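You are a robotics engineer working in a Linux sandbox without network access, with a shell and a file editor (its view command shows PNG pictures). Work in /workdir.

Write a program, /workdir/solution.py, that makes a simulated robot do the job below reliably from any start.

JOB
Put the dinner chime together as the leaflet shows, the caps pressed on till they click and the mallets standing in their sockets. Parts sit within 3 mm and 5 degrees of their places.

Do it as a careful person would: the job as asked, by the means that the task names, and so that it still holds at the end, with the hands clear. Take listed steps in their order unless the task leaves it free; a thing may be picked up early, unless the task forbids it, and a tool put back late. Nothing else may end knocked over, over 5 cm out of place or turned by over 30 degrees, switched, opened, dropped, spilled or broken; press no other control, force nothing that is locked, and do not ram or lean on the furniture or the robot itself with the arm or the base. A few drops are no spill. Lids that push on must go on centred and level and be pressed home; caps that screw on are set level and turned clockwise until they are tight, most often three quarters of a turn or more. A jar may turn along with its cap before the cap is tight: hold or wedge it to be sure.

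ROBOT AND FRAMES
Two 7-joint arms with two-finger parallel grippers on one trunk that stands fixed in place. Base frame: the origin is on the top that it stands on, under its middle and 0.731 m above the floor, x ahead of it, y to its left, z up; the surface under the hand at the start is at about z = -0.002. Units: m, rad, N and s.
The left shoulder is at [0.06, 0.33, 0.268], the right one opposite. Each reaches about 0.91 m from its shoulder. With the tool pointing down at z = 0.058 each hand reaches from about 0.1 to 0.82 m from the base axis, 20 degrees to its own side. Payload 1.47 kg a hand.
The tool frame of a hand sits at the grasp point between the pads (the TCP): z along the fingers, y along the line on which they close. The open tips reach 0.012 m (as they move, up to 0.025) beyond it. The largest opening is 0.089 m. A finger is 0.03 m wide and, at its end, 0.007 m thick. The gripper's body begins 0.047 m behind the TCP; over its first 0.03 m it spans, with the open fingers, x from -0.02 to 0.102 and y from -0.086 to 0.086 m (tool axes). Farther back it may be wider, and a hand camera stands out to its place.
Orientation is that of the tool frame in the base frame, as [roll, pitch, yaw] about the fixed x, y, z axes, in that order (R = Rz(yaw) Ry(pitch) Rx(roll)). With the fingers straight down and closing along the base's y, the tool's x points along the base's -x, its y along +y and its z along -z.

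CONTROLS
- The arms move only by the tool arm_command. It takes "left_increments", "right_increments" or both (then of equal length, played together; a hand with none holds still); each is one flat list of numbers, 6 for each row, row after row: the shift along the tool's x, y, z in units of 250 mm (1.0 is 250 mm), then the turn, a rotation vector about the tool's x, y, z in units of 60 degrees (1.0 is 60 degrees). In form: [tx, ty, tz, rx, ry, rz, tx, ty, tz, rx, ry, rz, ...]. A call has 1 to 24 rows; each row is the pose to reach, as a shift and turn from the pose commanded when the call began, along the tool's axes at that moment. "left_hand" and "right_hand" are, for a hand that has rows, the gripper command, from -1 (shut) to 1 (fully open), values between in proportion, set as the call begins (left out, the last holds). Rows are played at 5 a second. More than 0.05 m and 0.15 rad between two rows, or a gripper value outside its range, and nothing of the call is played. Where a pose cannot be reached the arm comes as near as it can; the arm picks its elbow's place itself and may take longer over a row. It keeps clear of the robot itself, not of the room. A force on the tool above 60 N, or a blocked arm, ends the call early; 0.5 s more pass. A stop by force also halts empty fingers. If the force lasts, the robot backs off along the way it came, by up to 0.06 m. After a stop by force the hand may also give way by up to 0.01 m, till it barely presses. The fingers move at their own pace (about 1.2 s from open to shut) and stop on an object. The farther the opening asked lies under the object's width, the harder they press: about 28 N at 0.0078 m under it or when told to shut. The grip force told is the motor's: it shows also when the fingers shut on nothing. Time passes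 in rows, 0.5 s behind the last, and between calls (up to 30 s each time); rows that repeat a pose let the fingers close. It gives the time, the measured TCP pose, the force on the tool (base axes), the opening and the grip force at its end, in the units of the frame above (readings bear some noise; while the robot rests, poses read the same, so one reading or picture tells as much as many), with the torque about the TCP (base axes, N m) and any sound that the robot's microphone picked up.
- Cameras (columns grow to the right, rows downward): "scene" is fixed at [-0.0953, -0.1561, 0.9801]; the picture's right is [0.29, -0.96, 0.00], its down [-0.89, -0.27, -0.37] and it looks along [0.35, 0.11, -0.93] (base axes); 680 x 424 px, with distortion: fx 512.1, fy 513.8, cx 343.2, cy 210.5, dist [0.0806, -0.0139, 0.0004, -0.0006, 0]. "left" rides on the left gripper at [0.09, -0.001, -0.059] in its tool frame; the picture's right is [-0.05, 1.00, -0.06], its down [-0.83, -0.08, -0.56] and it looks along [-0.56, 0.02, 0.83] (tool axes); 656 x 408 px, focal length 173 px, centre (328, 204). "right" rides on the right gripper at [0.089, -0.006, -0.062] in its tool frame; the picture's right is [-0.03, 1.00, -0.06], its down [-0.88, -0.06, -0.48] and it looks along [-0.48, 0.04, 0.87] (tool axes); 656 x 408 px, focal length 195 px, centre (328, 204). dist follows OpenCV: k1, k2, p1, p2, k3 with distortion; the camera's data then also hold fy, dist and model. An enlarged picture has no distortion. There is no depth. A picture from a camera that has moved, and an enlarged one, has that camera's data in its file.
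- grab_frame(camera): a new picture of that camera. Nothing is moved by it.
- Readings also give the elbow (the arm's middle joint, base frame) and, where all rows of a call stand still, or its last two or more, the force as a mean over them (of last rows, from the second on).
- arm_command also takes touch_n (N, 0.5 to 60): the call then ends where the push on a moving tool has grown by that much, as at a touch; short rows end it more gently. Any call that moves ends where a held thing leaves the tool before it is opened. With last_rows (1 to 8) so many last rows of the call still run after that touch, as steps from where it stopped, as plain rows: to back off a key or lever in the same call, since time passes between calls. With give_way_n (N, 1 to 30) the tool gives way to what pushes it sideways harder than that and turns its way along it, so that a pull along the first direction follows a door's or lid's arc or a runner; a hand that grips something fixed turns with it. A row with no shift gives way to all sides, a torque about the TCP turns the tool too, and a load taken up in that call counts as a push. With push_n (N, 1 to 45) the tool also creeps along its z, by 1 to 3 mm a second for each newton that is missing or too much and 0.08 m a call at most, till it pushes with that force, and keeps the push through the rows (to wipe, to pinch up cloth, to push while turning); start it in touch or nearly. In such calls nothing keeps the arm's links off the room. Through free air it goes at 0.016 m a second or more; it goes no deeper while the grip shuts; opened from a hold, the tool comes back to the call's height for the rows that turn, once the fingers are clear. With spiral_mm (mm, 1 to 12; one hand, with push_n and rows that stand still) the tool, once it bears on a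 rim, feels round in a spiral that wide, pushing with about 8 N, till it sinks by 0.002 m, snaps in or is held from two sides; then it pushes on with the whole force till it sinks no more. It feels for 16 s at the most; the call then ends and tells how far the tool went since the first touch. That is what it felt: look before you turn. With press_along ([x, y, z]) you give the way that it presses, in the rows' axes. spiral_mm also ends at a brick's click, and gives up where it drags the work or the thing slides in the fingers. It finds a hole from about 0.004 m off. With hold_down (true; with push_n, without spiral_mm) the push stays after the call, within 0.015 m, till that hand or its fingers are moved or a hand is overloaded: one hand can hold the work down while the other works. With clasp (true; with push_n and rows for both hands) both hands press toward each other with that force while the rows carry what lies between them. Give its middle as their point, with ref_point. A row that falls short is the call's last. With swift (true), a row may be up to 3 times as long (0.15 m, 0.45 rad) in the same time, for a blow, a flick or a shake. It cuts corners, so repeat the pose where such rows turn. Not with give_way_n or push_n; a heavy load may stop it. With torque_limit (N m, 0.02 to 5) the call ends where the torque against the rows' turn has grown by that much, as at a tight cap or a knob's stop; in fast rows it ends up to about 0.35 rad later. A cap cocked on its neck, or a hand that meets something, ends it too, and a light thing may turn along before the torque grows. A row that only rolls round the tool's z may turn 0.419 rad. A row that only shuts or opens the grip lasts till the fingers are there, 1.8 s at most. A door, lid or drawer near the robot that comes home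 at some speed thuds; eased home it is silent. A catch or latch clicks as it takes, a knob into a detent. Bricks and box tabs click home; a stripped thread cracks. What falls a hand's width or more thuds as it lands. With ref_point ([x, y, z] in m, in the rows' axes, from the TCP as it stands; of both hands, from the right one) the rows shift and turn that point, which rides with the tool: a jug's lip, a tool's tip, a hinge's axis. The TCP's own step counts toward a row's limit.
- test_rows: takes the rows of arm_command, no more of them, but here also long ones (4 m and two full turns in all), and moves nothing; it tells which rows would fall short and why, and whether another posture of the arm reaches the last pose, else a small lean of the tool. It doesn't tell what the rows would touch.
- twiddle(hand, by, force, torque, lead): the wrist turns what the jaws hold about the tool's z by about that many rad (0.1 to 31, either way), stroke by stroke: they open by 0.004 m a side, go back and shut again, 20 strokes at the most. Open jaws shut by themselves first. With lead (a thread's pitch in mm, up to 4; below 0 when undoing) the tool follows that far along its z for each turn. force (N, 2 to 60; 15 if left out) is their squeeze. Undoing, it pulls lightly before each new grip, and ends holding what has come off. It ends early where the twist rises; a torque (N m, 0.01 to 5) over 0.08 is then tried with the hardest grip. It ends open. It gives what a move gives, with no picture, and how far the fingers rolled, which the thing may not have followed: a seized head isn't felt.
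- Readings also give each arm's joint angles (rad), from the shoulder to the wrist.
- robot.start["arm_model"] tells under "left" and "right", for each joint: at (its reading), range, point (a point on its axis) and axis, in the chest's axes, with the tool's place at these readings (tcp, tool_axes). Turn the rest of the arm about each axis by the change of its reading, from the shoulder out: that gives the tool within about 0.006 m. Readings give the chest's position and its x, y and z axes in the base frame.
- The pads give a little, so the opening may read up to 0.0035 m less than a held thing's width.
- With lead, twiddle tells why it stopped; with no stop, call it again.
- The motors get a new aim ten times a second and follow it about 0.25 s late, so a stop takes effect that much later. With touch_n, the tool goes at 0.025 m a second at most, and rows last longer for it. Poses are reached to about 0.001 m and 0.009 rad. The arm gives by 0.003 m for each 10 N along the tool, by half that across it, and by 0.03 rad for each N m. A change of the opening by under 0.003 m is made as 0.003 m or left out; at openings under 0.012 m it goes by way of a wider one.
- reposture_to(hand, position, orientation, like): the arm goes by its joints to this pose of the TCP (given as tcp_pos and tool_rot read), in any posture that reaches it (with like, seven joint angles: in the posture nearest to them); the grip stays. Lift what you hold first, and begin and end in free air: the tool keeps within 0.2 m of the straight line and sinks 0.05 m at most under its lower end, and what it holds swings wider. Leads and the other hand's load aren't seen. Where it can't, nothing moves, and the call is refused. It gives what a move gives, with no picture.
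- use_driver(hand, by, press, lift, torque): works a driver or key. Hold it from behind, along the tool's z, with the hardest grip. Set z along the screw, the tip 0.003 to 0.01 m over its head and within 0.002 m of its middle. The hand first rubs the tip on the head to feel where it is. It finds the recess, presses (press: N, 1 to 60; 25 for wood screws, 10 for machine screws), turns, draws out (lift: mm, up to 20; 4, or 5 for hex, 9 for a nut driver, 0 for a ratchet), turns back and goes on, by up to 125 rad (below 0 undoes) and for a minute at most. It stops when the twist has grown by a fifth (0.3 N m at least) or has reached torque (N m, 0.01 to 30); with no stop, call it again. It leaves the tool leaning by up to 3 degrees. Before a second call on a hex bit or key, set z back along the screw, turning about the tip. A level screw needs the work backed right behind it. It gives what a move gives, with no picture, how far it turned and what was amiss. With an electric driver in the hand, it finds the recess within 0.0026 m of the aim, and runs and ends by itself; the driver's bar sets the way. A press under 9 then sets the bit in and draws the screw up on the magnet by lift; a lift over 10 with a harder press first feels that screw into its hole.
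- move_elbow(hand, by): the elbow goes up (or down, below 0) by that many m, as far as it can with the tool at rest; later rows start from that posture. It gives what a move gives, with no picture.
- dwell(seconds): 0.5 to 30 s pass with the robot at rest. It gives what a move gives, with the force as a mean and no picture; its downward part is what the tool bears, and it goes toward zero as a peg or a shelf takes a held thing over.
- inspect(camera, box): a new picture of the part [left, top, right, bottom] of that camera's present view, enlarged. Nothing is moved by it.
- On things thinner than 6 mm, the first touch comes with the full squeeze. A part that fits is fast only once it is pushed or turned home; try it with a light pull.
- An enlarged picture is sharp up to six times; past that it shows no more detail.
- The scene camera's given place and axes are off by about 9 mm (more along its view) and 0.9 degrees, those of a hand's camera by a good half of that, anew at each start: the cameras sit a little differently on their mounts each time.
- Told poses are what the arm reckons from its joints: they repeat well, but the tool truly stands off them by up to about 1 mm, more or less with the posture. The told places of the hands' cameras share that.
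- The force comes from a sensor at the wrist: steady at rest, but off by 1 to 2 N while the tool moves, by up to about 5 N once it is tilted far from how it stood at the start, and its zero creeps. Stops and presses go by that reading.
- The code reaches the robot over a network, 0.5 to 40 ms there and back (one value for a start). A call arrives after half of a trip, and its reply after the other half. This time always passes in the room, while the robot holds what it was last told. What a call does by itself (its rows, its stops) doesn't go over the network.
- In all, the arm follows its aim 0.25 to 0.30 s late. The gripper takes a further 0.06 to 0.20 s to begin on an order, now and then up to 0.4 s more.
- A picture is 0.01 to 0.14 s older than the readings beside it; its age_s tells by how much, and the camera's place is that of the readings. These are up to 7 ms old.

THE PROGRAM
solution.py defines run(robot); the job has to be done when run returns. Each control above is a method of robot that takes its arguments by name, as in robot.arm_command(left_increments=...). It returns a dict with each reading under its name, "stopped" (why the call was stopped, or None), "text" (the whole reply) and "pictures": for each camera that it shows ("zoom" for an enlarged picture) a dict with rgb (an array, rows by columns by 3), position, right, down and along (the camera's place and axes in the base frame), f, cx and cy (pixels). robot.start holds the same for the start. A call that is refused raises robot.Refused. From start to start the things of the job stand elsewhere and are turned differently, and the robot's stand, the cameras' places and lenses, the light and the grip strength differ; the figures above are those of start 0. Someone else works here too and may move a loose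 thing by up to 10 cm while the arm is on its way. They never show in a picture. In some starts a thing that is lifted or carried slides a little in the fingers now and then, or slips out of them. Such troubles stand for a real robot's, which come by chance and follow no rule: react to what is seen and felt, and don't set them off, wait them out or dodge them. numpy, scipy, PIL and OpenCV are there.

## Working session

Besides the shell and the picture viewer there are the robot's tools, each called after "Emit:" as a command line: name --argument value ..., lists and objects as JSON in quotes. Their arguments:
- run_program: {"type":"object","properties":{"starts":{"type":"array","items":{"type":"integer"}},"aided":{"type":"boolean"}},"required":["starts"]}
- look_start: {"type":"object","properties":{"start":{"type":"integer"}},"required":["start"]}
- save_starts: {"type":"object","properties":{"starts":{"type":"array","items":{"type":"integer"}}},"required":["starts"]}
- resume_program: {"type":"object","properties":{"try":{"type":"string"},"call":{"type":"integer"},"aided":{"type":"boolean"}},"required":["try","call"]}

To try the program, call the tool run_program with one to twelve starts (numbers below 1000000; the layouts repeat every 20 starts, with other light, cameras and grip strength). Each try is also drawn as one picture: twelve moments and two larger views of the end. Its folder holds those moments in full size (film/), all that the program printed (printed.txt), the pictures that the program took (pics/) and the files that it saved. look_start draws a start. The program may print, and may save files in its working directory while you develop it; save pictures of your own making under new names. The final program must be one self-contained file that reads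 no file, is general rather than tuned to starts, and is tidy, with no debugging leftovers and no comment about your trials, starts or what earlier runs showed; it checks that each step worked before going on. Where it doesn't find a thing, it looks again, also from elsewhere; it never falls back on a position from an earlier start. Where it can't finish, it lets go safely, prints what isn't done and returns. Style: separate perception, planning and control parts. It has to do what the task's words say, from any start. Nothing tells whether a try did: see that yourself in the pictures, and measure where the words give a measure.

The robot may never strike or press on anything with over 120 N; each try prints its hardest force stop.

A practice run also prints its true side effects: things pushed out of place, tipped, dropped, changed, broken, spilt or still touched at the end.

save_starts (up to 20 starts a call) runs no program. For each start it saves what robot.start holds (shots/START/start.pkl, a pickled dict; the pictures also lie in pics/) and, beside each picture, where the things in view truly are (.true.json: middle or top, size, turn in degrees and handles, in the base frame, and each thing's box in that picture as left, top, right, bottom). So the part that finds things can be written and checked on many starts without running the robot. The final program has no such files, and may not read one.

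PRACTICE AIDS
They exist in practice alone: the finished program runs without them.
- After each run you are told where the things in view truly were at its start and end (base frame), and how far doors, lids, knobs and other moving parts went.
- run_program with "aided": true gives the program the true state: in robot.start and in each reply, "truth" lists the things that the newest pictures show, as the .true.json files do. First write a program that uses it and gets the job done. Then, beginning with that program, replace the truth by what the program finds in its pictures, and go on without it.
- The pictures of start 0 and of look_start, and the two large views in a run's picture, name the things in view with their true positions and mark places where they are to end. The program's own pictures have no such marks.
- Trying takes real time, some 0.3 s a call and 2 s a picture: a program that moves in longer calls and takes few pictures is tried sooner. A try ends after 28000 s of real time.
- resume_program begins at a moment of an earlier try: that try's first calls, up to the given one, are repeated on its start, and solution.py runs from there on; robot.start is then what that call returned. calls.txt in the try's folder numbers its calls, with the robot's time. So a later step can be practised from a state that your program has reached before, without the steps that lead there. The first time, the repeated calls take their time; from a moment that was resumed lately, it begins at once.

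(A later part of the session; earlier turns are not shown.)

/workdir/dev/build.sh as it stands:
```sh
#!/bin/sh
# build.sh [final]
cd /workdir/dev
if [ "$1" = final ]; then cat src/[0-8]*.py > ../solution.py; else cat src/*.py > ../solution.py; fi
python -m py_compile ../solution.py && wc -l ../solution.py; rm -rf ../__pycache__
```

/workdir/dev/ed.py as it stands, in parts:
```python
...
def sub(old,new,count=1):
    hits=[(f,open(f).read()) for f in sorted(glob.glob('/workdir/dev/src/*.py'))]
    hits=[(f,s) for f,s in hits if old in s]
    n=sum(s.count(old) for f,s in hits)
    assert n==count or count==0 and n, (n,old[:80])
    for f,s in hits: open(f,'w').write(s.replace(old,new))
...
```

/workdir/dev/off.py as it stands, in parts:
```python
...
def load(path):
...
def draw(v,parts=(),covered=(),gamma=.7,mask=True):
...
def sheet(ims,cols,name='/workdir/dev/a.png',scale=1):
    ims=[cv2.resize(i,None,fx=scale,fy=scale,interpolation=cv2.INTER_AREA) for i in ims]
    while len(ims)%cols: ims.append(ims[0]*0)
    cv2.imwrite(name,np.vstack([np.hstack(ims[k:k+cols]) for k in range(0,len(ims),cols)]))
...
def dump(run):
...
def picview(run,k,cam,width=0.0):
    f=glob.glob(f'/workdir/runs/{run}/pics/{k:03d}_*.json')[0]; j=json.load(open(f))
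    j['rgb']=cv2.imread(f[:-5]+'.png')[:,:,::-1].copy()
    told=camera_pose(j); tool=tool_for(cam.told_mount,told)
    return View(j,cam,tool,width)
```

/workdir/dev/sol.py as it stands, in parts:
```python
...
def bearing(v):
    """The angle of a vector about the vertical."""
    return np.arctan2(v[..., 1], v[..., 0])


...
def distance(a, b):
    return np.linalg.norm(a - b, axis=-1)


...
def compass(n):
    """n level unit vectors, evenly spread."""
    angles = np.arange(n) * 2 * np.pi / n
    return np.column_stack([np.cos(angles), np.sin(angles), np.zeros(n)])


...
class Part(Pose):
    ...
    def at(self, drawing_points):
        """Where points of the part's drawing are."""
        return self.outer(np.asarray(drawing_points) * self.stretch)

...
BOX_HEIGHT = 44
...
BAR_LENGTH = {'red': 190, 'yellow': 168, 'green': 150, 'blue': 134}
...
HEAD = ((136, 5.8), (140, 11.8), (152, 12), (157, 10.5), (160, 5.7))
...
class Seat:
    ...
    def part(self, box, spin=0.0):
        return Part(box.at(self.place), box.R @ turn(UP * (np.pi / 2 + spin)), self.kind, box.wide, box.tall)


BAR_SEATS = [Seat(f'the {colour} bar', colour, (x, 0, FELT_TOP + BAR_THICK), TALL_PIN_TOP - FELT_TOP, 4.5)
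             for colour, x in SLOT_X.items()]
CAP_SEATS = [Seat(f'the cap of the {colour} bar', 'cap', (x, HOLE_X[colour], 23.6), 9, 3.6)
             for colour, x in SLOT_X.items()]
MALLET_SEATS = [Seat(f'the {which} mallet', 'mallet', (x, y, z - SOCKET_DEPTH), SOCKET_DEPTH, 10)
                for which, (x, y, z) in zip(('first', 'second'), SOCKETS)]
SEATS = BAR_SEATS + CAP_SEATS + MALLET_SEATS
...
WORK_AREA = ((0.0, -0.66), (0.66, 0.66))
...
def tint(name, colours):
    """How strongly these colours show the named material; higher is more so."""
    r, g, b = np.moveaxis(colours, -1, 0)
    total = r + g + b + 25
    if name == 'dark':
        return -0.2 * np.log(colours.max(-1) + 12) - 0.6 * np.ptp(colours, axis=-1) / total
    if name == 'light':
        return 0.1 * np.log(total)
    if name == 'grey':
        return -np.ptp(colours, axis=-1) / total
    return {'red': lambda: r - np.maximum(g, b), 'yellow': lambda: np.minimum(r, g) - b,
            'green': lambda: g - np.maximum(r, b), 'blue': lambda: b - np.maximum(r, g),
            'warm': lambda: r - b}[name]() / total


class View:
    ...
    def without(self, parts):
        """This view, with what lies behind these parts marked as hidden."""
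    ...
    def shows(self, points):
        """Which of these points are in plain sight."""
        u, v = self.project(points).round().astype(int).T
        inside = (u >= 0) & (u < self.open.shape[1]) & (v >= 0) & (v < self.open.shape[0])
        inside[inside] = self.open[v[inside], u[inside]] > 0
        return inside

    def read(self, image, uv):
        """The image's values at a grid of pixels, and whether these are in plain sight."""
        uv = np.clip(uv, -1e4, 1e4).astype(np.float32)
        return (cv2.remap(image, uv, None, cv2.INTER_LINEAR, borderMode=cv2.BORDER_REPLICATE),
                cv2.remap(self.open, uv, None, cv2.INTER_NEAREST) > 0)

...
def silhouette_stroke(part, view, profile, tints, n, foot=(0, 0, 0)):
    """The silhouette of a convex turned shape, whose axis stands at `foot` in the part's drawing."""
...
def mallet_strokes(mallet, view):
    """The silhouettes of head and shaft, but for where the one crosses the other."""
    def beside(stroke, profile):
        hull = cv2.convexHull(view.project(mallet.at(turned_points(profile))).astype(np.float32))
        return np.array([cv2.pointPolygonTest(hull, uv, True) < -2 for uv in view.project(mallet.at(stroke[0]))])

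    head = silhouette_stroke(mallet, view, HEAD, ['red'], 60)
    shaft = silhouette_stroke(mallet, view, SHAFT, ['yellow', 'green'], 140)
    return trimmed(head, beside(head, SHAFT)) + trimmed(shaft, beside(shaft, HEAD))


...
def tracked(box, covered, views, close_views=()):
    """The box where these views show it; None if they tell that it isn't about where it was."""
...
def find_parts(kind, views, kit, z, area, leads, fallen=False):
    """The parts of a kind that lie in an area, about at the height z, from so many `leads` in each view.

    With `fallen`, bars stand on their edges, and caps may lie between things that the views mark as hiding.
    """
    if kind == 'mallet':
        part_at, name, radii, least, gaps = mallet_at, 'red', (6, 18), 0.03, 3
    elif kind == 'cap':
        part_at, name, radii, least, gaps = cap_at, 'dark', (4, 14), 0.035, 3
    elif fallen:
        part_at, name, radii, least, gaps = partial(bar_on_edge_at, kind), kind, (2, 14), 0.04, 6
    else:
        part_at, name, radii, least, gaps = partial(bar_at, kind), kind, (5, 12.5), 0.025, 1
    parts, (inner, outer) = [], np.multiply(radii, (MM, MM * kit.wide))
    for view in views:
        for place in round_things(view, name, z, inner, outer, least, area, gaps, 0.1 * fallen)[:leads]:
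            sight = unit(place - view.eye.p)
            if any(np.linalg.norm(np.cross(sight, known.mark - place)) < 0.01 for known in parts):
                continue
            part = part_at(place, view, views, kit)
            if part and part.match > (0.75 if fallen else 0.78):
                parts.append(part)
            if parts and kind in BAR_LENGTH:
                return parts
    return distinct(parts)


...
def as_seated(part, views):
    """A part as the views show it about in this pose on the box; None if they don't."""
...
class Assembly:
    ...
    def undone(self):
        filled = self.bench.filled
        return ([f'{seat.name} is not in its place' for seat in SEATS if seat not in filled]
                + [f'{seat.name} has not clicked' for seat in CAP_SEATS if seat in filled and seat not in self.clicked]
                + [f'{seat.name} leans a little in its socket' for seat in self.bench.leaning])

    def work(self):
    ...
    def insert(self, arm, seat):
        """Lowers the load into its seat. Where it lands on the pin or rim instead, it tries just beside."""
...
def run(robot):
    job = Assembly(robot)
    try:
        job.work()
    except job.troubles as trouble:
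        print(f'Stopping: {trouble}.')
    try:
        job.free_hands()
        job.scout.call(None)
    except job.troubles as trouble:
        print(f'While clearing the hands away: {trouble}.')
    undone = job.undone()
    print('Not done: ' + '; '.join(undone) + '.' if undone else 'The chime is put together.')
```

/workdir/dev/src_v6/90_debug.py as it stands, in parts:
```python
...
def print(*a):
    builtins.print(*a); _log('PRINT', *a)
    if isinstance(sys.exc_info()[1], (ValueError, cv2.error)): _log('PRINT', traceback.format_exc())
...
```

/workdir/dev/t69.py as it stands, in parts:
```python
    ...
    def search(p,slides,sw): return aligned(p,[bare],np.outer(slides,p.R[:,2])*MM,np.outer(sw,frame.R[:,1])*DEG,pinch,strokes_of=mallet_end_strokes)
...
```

```bash
cd /workdir/dev && cat ed.py && cp -r src src_v7 && cat > e65.py <<'EOF'
from ed import *
sub("""'warm': lambda: r - b}[name]() / total""", """'warm': lambda: r - b, 'crimson': lambda: r + b - 2 * g}[name]() / total""")
sub("""head = silhouette_stroke(mallet, view, HEAD, ['red'], 60)""", """head = silhouette_stroke(mallet, view, HEAD, ['red', 'crimson'], 60)""")
sub("""mallet_at, 'red', (6, 18), 0.03, 3""", """mallet_at, 'crimson', (6, 18), 0.03, 3""")
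EOF
python e65.py && cat > t78.py <<'EOF'
from off import *
import sol
d,cams,V=dump('055_start300'); box=V[len(d['views'])-1].box
table=box.at((0,0,-BOX_HEIGHT))[2]
import os
ks=sorted(int(f.split('_')[0]) for f in os.listdir('/workdir/runs/054_start300/pics') if f.endswith('png'))
ks=[k for k in ks if k>=485]
head=np.array([.35,-.13,.05])
for i in range(0,min(len(ks),75),3):
    j=json.load(open(f'/workdir/runs/054_start300/pics/{ks[i]}_zoom.json'))
    side='right' if j['position'][1]<0.02 else 'left'
    views=[picview('054_start300',k,cams[side]) for k in ks[i:i+3]]
    n=sum(v.shows(head[None])[0] for v in views)
    if n<2: continue
    t=time.time()
    P=find_parts('mallet',views,box,table+.025,((.1,-.35),(.5,.05)),14)
    print(ks[i],side,n,[(p.at((0,0,80))*1000,round(p.match,2)) for p in P],round(time.time()-t,1))
EOF
python t78.py
```

```text
import glob
def sub(old,new,count=1):
    hits=[(f,open(f).read()) for f in sorted(glob.glob('/workdir/dev/src/*.py'))]
    hits=[(f,s) for f,s in hits if old in s]
    n=sum(s.count(old) for f,s in hits)
    assert n==count or count==0 and n, (n,old[:80])
    for f,s in hits: open(f,'w').write(s.replace(old,new))
def block(start,end,new):
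    hits=[(f,open(f).read()) for f in sorted(glob.glob('/workdir/dev/src/*.py'))]
    hits=[(f,s) for f,s in hits if start in s]
    assert len(hits)==1 and hits[0][1].count(start)==1,start
    f,s=hits[0]; a=s.index(start); b=s.index(end,a+len(start)) if end else len(s)
    open(f,'w').write(s[:a]+new+s[b:])
485 right 3 [(array([ 296.486, -155.017,   27.013]), 0.84)] 0.5
509 right 2 [(array([ 295.843, -154.887,   28.903]), 0.89)] 0.8
517 right 3 [(array([ 296.313, -155.243,   27.438]), 0.87)] 1.0
527 left 3 [(array([ 297.642, -155.857,   25.125]), 0.79)] 0.5
534 left 3 [(array([ 295.311, -154.715,   27.501]), 0.81)] 0.5
568 right 3 [(array([ 297.182, -155.158,   28.347]), 0.85)] 0.7
584 right 3 [(array([ 296.147, -155.284,   28.053]), 0.92)] 0.6
601 left 2 [] 0.5
643 right 2 [(array([ 295.874, -154.827,   28.85 ]), 0.89)] 0.6
650 right 3 [(array([ 295.987, -154.947,   27.096]), 0.88)] 1.0
661 left 3 [(array([ 297.131, -154.482,   26.574]), 0.81)] 0.3
668 left 3 [(array([ 297.33 , -153.76 ,   28.458]), 0.85)] 0.7
```

```bash
cd /workdir/dev && cat > t80.py <<'EOF'
from off import *
import sol,re,importlib.util
from multiprocessing import Pool
open('/tmp/old.py','w').write(''.join(open(f).read() for f in sorted(glob.glob('/workdir/dev/src_v7/[0-8]*.py'))))
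sys.path.insert(0,'/tmp'); import old
def one(f):
    run=f.split('/')[3]; out=[]
    try: d,cams,V=dump(run)
    except Exception: return out
    if not d['views'] or 'loose' not in d['views'][0]: return out
    done=set()
    for l in open(f'/workdir/runs/{run}/log.txt'):
        m=re.search(r' v(\d+) (ROUND|examine|survey right)',l)
        if not m or int(m[1]) in done: continue
        k=int(m[1]); done.add(k)
        if m[2].startswith('survey'): ks=[k-7,k-5,k-3]
        else:
            ks=[k-2,k-1,k]
            if len(d['views'][k]['filled'])<8: continue
        if ks[0]<0 or not d['views'][k]['truth']: continue
        views=[V[i] for i in ks]; box=views[-1].box
        if len({v.side for v in views})>1: continue
        T=[np.array(t['centre']) for v in views for t in v.truth if t['name']=='chime mallet' and (t.get('tilt') or 0)>20]
        z=box.at((0,0,-BOX_HEIGHT))[2]+.022
        res=[]
        for mod in (old,sol):
            P=[p for p in mod.find_parts('mallet',views,box,z,WORK_AREA,14) if p.R[2,2]<.95]
            e=[min([distance(p.at((0,0,80)),t) for t in T]+[9]) for p in P]
            res.append((sum(x<.008 for x in e),sum(x>=.008 for x in e),[round(p.match,2) for p in P],np.round(np.array(e)*1000,1).tolist()))
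        out.append((run,k,m[2],res))
    return out
if __name__=='__main__':
    F=sorted(glob.glob('/workdir/runs/0[2-5]*_start*/dump.pkl'),reverse=True)[:int(sys.argv[1])]
    with Pool(2) as p: R=[x for o in p.map(one,F,1) for x in o]
    pickle.dump(R,open('/tmp/t80.pkl','wb'))
    print(len(R),[ (sum(r[3][i][0] for r in R),sum(r[3][i][1] for r in R)) for i in (0,1)])
    for r in R:
        if r[3][0][:2]!=r[3][1][:2]: print(r)
EOF
export OMP_NUM_THREADS=1 OPENBLAS_NUM_THREADS=1; time timeout 570 python t80.py 90
```

```text
417 [(np.int64(498), np.int64(3)), (np.int64(499), np.int64(3))]
('040_start180', 245, 'examine', [(0, 0, [], []), (np.int64(1), np.int64(0), [0.89], [0.8])])
real	4m20.268s
user	8m8.945s
sys	0m23.994s
```

```bash
cd /workdir/dev && cat > t81.py <<'EOF'
from off import *
R=pickle.load(open('/tmp/t80.pkl','rb')); cur=None; n=0; ims=[]
for run,k,what,res in R:
    if what.startswith('survey'):
        if res[1][0]<2 or res[1][1]: print('survey',run,k,res[1])
        continue
    if res[1][1]: print('false',run,k,res[1])
    if res[1][0]: n+=1; continue
    if cur!=run: d,cams,V=dump(run); cur=run
    views=[V[i] for i in (k-2,k-1,k)]
    T=[t for t in views[-1].truth if t['name']=='chime mallet' and (t.get('tilt') or 0)>20]
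    for t in T:
        c=np.array(t['centre']); pts=c+0.07*compass(8)
        vis=sum(v.shows(pts).all() for v in views)
        if vis>=2: print('miss',run,k,what,c,t.get('tilt'),vis)
print(n)
EOF
python t81.py; grep -n "sits\|STRAIGHT" /workdir/runs/055_start301/log.txt | tail -4 | cut -c1-200; sed -n 500,565p /workdir/runs/054_start301/calls.txt | cut -d' ' -f4 | tr '\n' ' '; ls /workdir/runs/054_start301/pics | sort -n | grep png | tail -16 | tr '\n' ' '
```

```text
miss 040_start180 224 examine [ 0.393 -0.047  0.046] 81 2
miss 040_start180 231 examine [ 0.393 -0.047  0.046] 81 2
miss 040_start180 238 examine [ 0.393 -0.047  0.046] 81 2
miss 040_start180 248 examine [ 0.393 -0.05   0.046] 81 2
miss 040_start180 252 examine [ 0.393 -0.05   0.046] 81 2
miss 040_start180 255 examine [ 0.393 -0.051  0.046] 81 2
miss 040_start180 259 examine [ 0.393 -0.051  0.046] 81 2
miss 040_start180 262 examine [ 0.393 -0.051  0.046] 81 2
miss 040_start180 266 examine [ 0.393 -0.051  0.046] 81 2
miss 040_start180 269 examine [ 0.393 -0.051  0.046] 81 2
miss 029_start108 207 ROUND [ 0.321 -0.401  0.014] 92 3
survey 023_start18 28 (np.int64(0), np.int64(2), [0.9, 0.89], [13.2, 14.3])
survey 020_start8 28 (np.int64(1), np.int64(1), [0.95, 0.91], [1.6, 11.5])
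300
240: 802.4 c504 v119  sits True cap m1.00 at[250.   -8.6  72. ] err[-0.   0.4  1. ] tilt0.1/0 off [-0.1 -0.3  0.3]
241: 802.4 c504 v119  sits True cap m1.00 at[198.4 -10.8  72.1] err[-0.6  0.2  1.1] tilt0.3/0 off [-0.2 -0.3  0.4]
242: 802.4 c504 v119  sits True mallet m0.87 at[168.2 -37.3  14.4] err[ 0.3 -0.2  0.7] tilt0.1/0 tall1.091/1.094 off [-0.  -0.   1.1]
243: 802.4 c504 v119  sits True mallet m0.72 at[158.1  41.   14.6] err[0.2 0.8 0.9] tilt0.1/0 tall1.091/1.094 off [-0.  -0.   1.3]
inspect arm_command arm_command arm_command arm_command arm_command arm_command arm_command arm_command arm_command arm_command test_rows arm_command inspect arm_command inspect arm_command inspect test_rows arm_command arm_command inspect arm_command arm_command arm_command arm_command arm_command arm_command arm_command arm_command arm_command arm_command test_rows arm_command inspect arm_command inspect arm_command inspect test_rows arm_command inspect arm_command arm_command arm_command arm_command arm_command arm_command arm_command arm_command arm_command arm_command test_rows arm_command inspect arm_command inspect arm_command inspect test_rows arm_command arm_command 526_zoom.png 528_zoom.png 530_zoom.png 534_zoom.png 548_zoom.png 561_zoom.png 563_zoom.png 565_zoom.png 570_zoom.png 583_zoom.png 585_zoom.png 587_zoom.png 590_zoom.png 604_zoom.png 606_zoom.png 608_zoom.png 
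```

```bash
cd /workdir/dev && cat > t82.py <<'EOF'
from off import *
d,cams,V=dump('055_start301'); box=V[len(d['views'])-1].box
ims=[]
for ks in ((526,528,530),(561,563,565),(583,585,587),(604,606,608)):
    views=[picview('054_start301',k,cams['right'],.045) for k in ks]
    hid=[s.part(box) for s in SEATS if s not in BAR_SEATS]
    box=tracked(box,list(BAR_LENGTH),[v.without(hid) for v in views])
    parts={s:s.part(box) for s in SEATS}
    for s in MALLET_SEATS:
        seen=as_seated(parts[s],[v.without([parts[o] for o in parts if o is not s and o not in BAR_SEATS]) for v in views])
        print(ks[0],box.p*1000,s.name,round(seen.match,2),'lean',np.degrees(np.arccos(seen.R[2,2])).round(2),'toward',np.degrees(bearing(seen.R[:,2])).round(),seen.at((0,0,80))*1000)
for k in (534,548,570,590):
    v=picview('054_start301',k,cams['right'],.052); print(k,v.tool.p*1000,np.degrees(bearing(v.tool.R[:,1])),v.tool.R[:,2]); ims.append(draw(v,[parts[s] for s in MALLET_SEATS]))
sheet(ims,2)
EOF
python t82.py
```

```text
526 [258.625  33.33   45.997] the first mallet 0.83 lean 1.63 toward -146.0 [166.193 -39.367 102.533]
526 [258.625  33.33   45.997] the second mallet 0.92 lean 2.0 toward 171.0 [155.192  40.839 102.578]
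561 [258.459  33.795  45.997] the first mallet 0.86 lean 1.5 toward 118.0 [166.988 -35.492 101.041]
561 [258.459  33.795  45.997] the second mallet 0.81 lean 0.11 toward -10.0 [158.196  40.801 100.997]
583 [258.693  33.468  45.997] the first mallet 0.82 lean 1.91 toward 117.0 [167.045 -35.28  102.517]
583 [258.693  33.468  45.997] the second mallet 0.87 lean 0.16 toward 18.0 [158.494  40.526 102.893]
604 [258.701  33.306  45.997] the first mallet 0.83 lean 1.79 toward 47.0 [170.19  -36.012 102.26 ]
604 [258.701  33.306  45.997] the second mallet 0.87 lean 0.18 toward 22.0 [158.534  40.417 102.977]
534 [168.484 -38.025 227.041] 34.4795243382016 [ 0.003 -0.002 -1.   ]
548 [158.446  41.132 226.571] -9.149854258164925 [-0.003 -0.    -1.   ]
570 [168.452 -38.716 226.954] 119.50729655771636 [ 0.001 -0.    -1.   ]
590 [168.349 -38.096 226.776] 116.3734493607803 [-0.001 -0.    -1.   ]
```

View /workdir/dev/a.png

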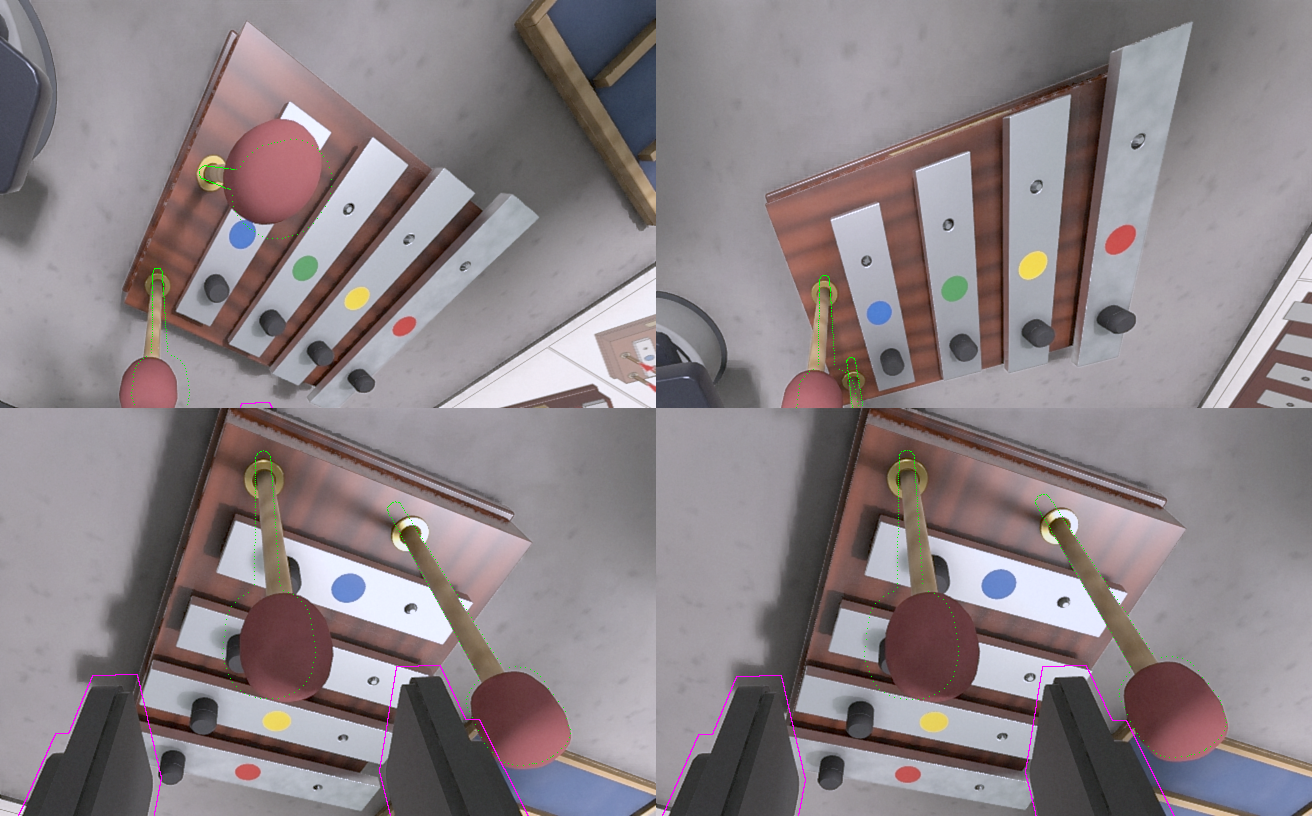

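```bash
cd /workdir/dev && cat > e66.py <<'EOF'
from ed import *
sub("""                + [f'{seat.name} has not clicked' for seat in CAP_SEATS if seat in filled and seat not in self.clicked]
                + [f'{seat.name} leans a little in its socket' for seat in self.bench.leaning])
""","""                + [f'{seat.name} has not clicked' for seat in CAP_SEATS if seat in filled and seat not in self.clicked])
""")
sub("""    undone = job.undone()
""","""    for seat in job.bench.leaning:
        print(f'Note: {seat.name} leans a little, within the play of its socket.')
    undone = job.undone()
""")
EOF
python e66.py; cat > callof.py <<'EOF'
import sys,os
run=sys.argv[1]; ks=sorted(int(f.split('_')[0]) for f in os.listdir(f'/workdir/runs/{run}/pics') if f.endswith('png') and not f.startswith('000'))
cs=[l.split() for l in open(f'/workdir/runs/{run}/calls.txt') if 'inspect' in l or 'grab' in l]
print(len(ks),len(cs),[(k,cs[ks.index(int(k))]) for k in sys.argv[2:]])
EOF
python callof.py 054_start300 473 485; grep -n -B4 -A6 "slipped" ../runs/055_start300/log.txt | cut -c1-180; sed -n 400,440p ../runs/054_start300/calls.txt | tr '\n' ';'
```

```text
305 305 [('473', ['429', '691.6', 's', 'inspect']), ('485', ['440', '716.1', 's', 'inspect'])]
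181- 688.3 c425 v106   feel False of-47.8 z79.0 w15.6 F[-0.4 -0.2 -1.1]
182- 688.3 c426 v107  hover True mallet m0.91 at[ 234.8 -342.8   17.4] err[-0.3  0.3  0.4] tilt90.0/90 tall0.952/0.950
183- 694.1 c428 v107   feel False of-40.0 z39.0 w15.6 F[-0.4 -0.1 -1.1]
184- 697.3 c430 v107   reply stopped in row 5 (right hand): the held thing left the tool; the commanded pose is now the measured one {}
185: 697.3 c430 v107 PRINT While fitting the second mallet: it has slipped out of the fingers.
186- 697.3 c431 v107  choose right cost5.3 rank0 [ 294.2 -237.7  262.9] h180 tilt0 roll0 top263 q[-0.4  0.1  0.6  2.5 -0.3  1.2 -2.7]
187- 711.1 c439 v110 ROUND [ 320.6 -327.9   64.6] ['mallet m0.95 at[ 234.7 -338.7   17.5] err[0.6 0.1 1.2] tilt87.2/87 tall0.952/0.950']
188- 711.1 c440 v110  choose right cost4.3 rank0 [ 245.8 -386.3  157.8] h-100 tilt0 roll0 top263 q[-0.7 -1.2  0.7  2.5  0.6  1.7 -0.4]
189- 720.5 c447 v113 examine mallet m0.93 at[ 233.7 -339.3   15.9] err[-0.3 -0.2  0.1] tilt86.9/87 tall0.954/0.950
190- 720.5 c447 v113  tight 6.0
191- 720.5 c448 v113  choose right cost36.3 rank0 [ 332.8 -341.7   44. ] h174 tilt-24 roll10 top158 q[-0.6 -1.1  0.3  3.   0.3  1.2 -1.9]
400 631.2 s inspect;401 635.8 s arm_command;402 636.8 s arm_command;403 638.5 s arm_command;404 640.1 s arm_command;405 640.2 s test_rows;406 645.2 s arm_command;407 647.8 s arm_command;408 647.8 s inspect;409 647.9 s inspect;410 649.2 s arm_command;411 653.8 s arm_command;412 655.6 s arm_command;413 657.0 s arm_command;414 657.2 s test_rows;415 661.8 s arm_command;416 666.3 s arm_command;417 668.1 s arm_command;418 668.1 s inspect;419 669.7 s arm_command;420 669.8 s inspect;421 671.3 s arm_command;422 671.4 s inspect;423 674.7 s test_rows;424 676.3 s arm_command;425 680.9 s arm_command;426 685.4 s arm_command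;427 688.0 s arm_command;428 691.6 s arm_command;429 691.6 s inspect;430 696.2 s arm_command;431 697.4 s arm_command;432 699.1 s arm_command;433 700.7 s arm_command;434 700.8 s test_rows;435 705.1 s arm_command;436 705.4 s test_rows;437 709.9 s arm_command;438 714.5 s arm_command;439 716.1 s arm_command;440 716.1 s inspect;
```

```bash
cd /workdir/dev && python resume.py 055_start300 440
```

```text
243166 ['the blue bar', 'the cap of the blue bar', 'the cap of the green bar', 'the cap of the red bar', 'the cap of the yellow bar', 'the first mallet', 'the green bar', 'the red bar', 'the yellow bar']
```

Emit:
resume_program --try "054_start300" --call 440 --aided true

```text
start 300: the program ran to its end; ended at 849 s after 85 calls; force stops 0; side effects: none; picture: runs/056_start300/film.png
truly, at the start (base frame, m): chime box middle [0.324, -0.02, 0.031], turned -86.0 degrees; red spot tone bar middle [0.263, 0.231, 0.014], turned 92.0 degrees; yellow spot tone bar middle [0.248, 0.18, 0.014], turned 87.0 degrees; green spot tone bar middle [0.265, 0.342, 0.014], turned 86.0 degrees; blue spot tone bar middle [0.272, 0.289, 0.014], turned -85.0 degrees; chime mallet middle [0.307, -0.283, 0.017], turned -85.0 degrees; chime mallet middle [0.311, -0.337, 0.017], turned -85.0 degrees; bar cap middle [0.301, -0.168, 0.005], turned -82.0 degrees; bar cap middle [0.23, -0.241, 0.011], turned 49.0 degrees; bar cap middle [0.329, -0.212, 0.011], turned -113.0 degrees; bar cap middle [0.399, -0.219, 0.011], turned 154.0 degrees; yellow t-shirt middle [0.468, -0.504, 0.032], its own corners (two of the hem, then the upper outer ends) [[0.459, -0.429, 0.003], [0.471, -0.497, 0.003], [0.378, -0.557, 0.003], [0.538, -0.447, 0.003]], the middle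 of its top edge [0.452, -0.586, 0.006], 21% lying open; clothes basket middle [0.459, -0.502, 0.037], turned -176.0 degrees; leaflet middle [0.538, 0.011, 0.118], turned -89.0 degrees; mallet tray middle [0.313, -0.283, 0.008], turned -85.0 degrees; bar tray middle [0.262, 0.257, 0.004], turned -88.0 degrees
truly, at the end (base frame, m): chime box middle [0.325, -0.02, 0.031], turned -85.0 degrees; red spot tone bar middle [0.319, 0.068, 0.049], turned 95.0 degrees; yellow spot tone bar middle [0.323, 0.017, 0.049], turned 95.0 degrees; green spot tone bar middle [0.327, -0.033, 0.049], turned -85.0 degrees; blue spot tone bar middle [0.331, -0.084, 0.049], turned -86.0 degrees; chime mallet middle [0.314, -0.118, 0.087], turned -30.0 degrees; chime mallet middle [0.392, -0.113, 0.087], turned -170.0 degrees; bar cap middle [0.367, -0.082, 0.063], turned -58.0 degrees; bar cap middle [0.369, 0.073, 0.062], turned 113.0 degrees; bar cap middle [0.368, 0.021, 0.062], turned -92.0 degrees; bar cap middle [0.367, -0.03, 0.062], turned 138.0 degrees; mallet tray middle [0.313, -0.282, 0.008], turned -85.0 degrees; yellow t-shirt middle [0.468, -0.504, 0.032], its own corners (two of the hem, then the upper outer ends) [[0.459, -0.429, 0.003], [0.471, -0.497, 0.003], [0.378, -0.557, 0.003], [0.538, -0.447, 0.003]], the middle of its top edge [0.452, -0.586, 0.006], 21% lying open; clothes basket middle [0.459, -0.502, 0.037], turned -176.0 degrees; bar tray middle [0.262, 0.257, 0.004], turned -88.0 degrees
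The chime is put together.
clock 849 calls 525 views 24 cpu 6
```

```bash
cd /workdir/dev && ./build.sh final && python lint.py; awk 'length>120' ../solution.py | wc -l
```

```text
2225 ../solution.py
unused ['run']
[('fit', 52), ('standing_things', 37)]
0
```

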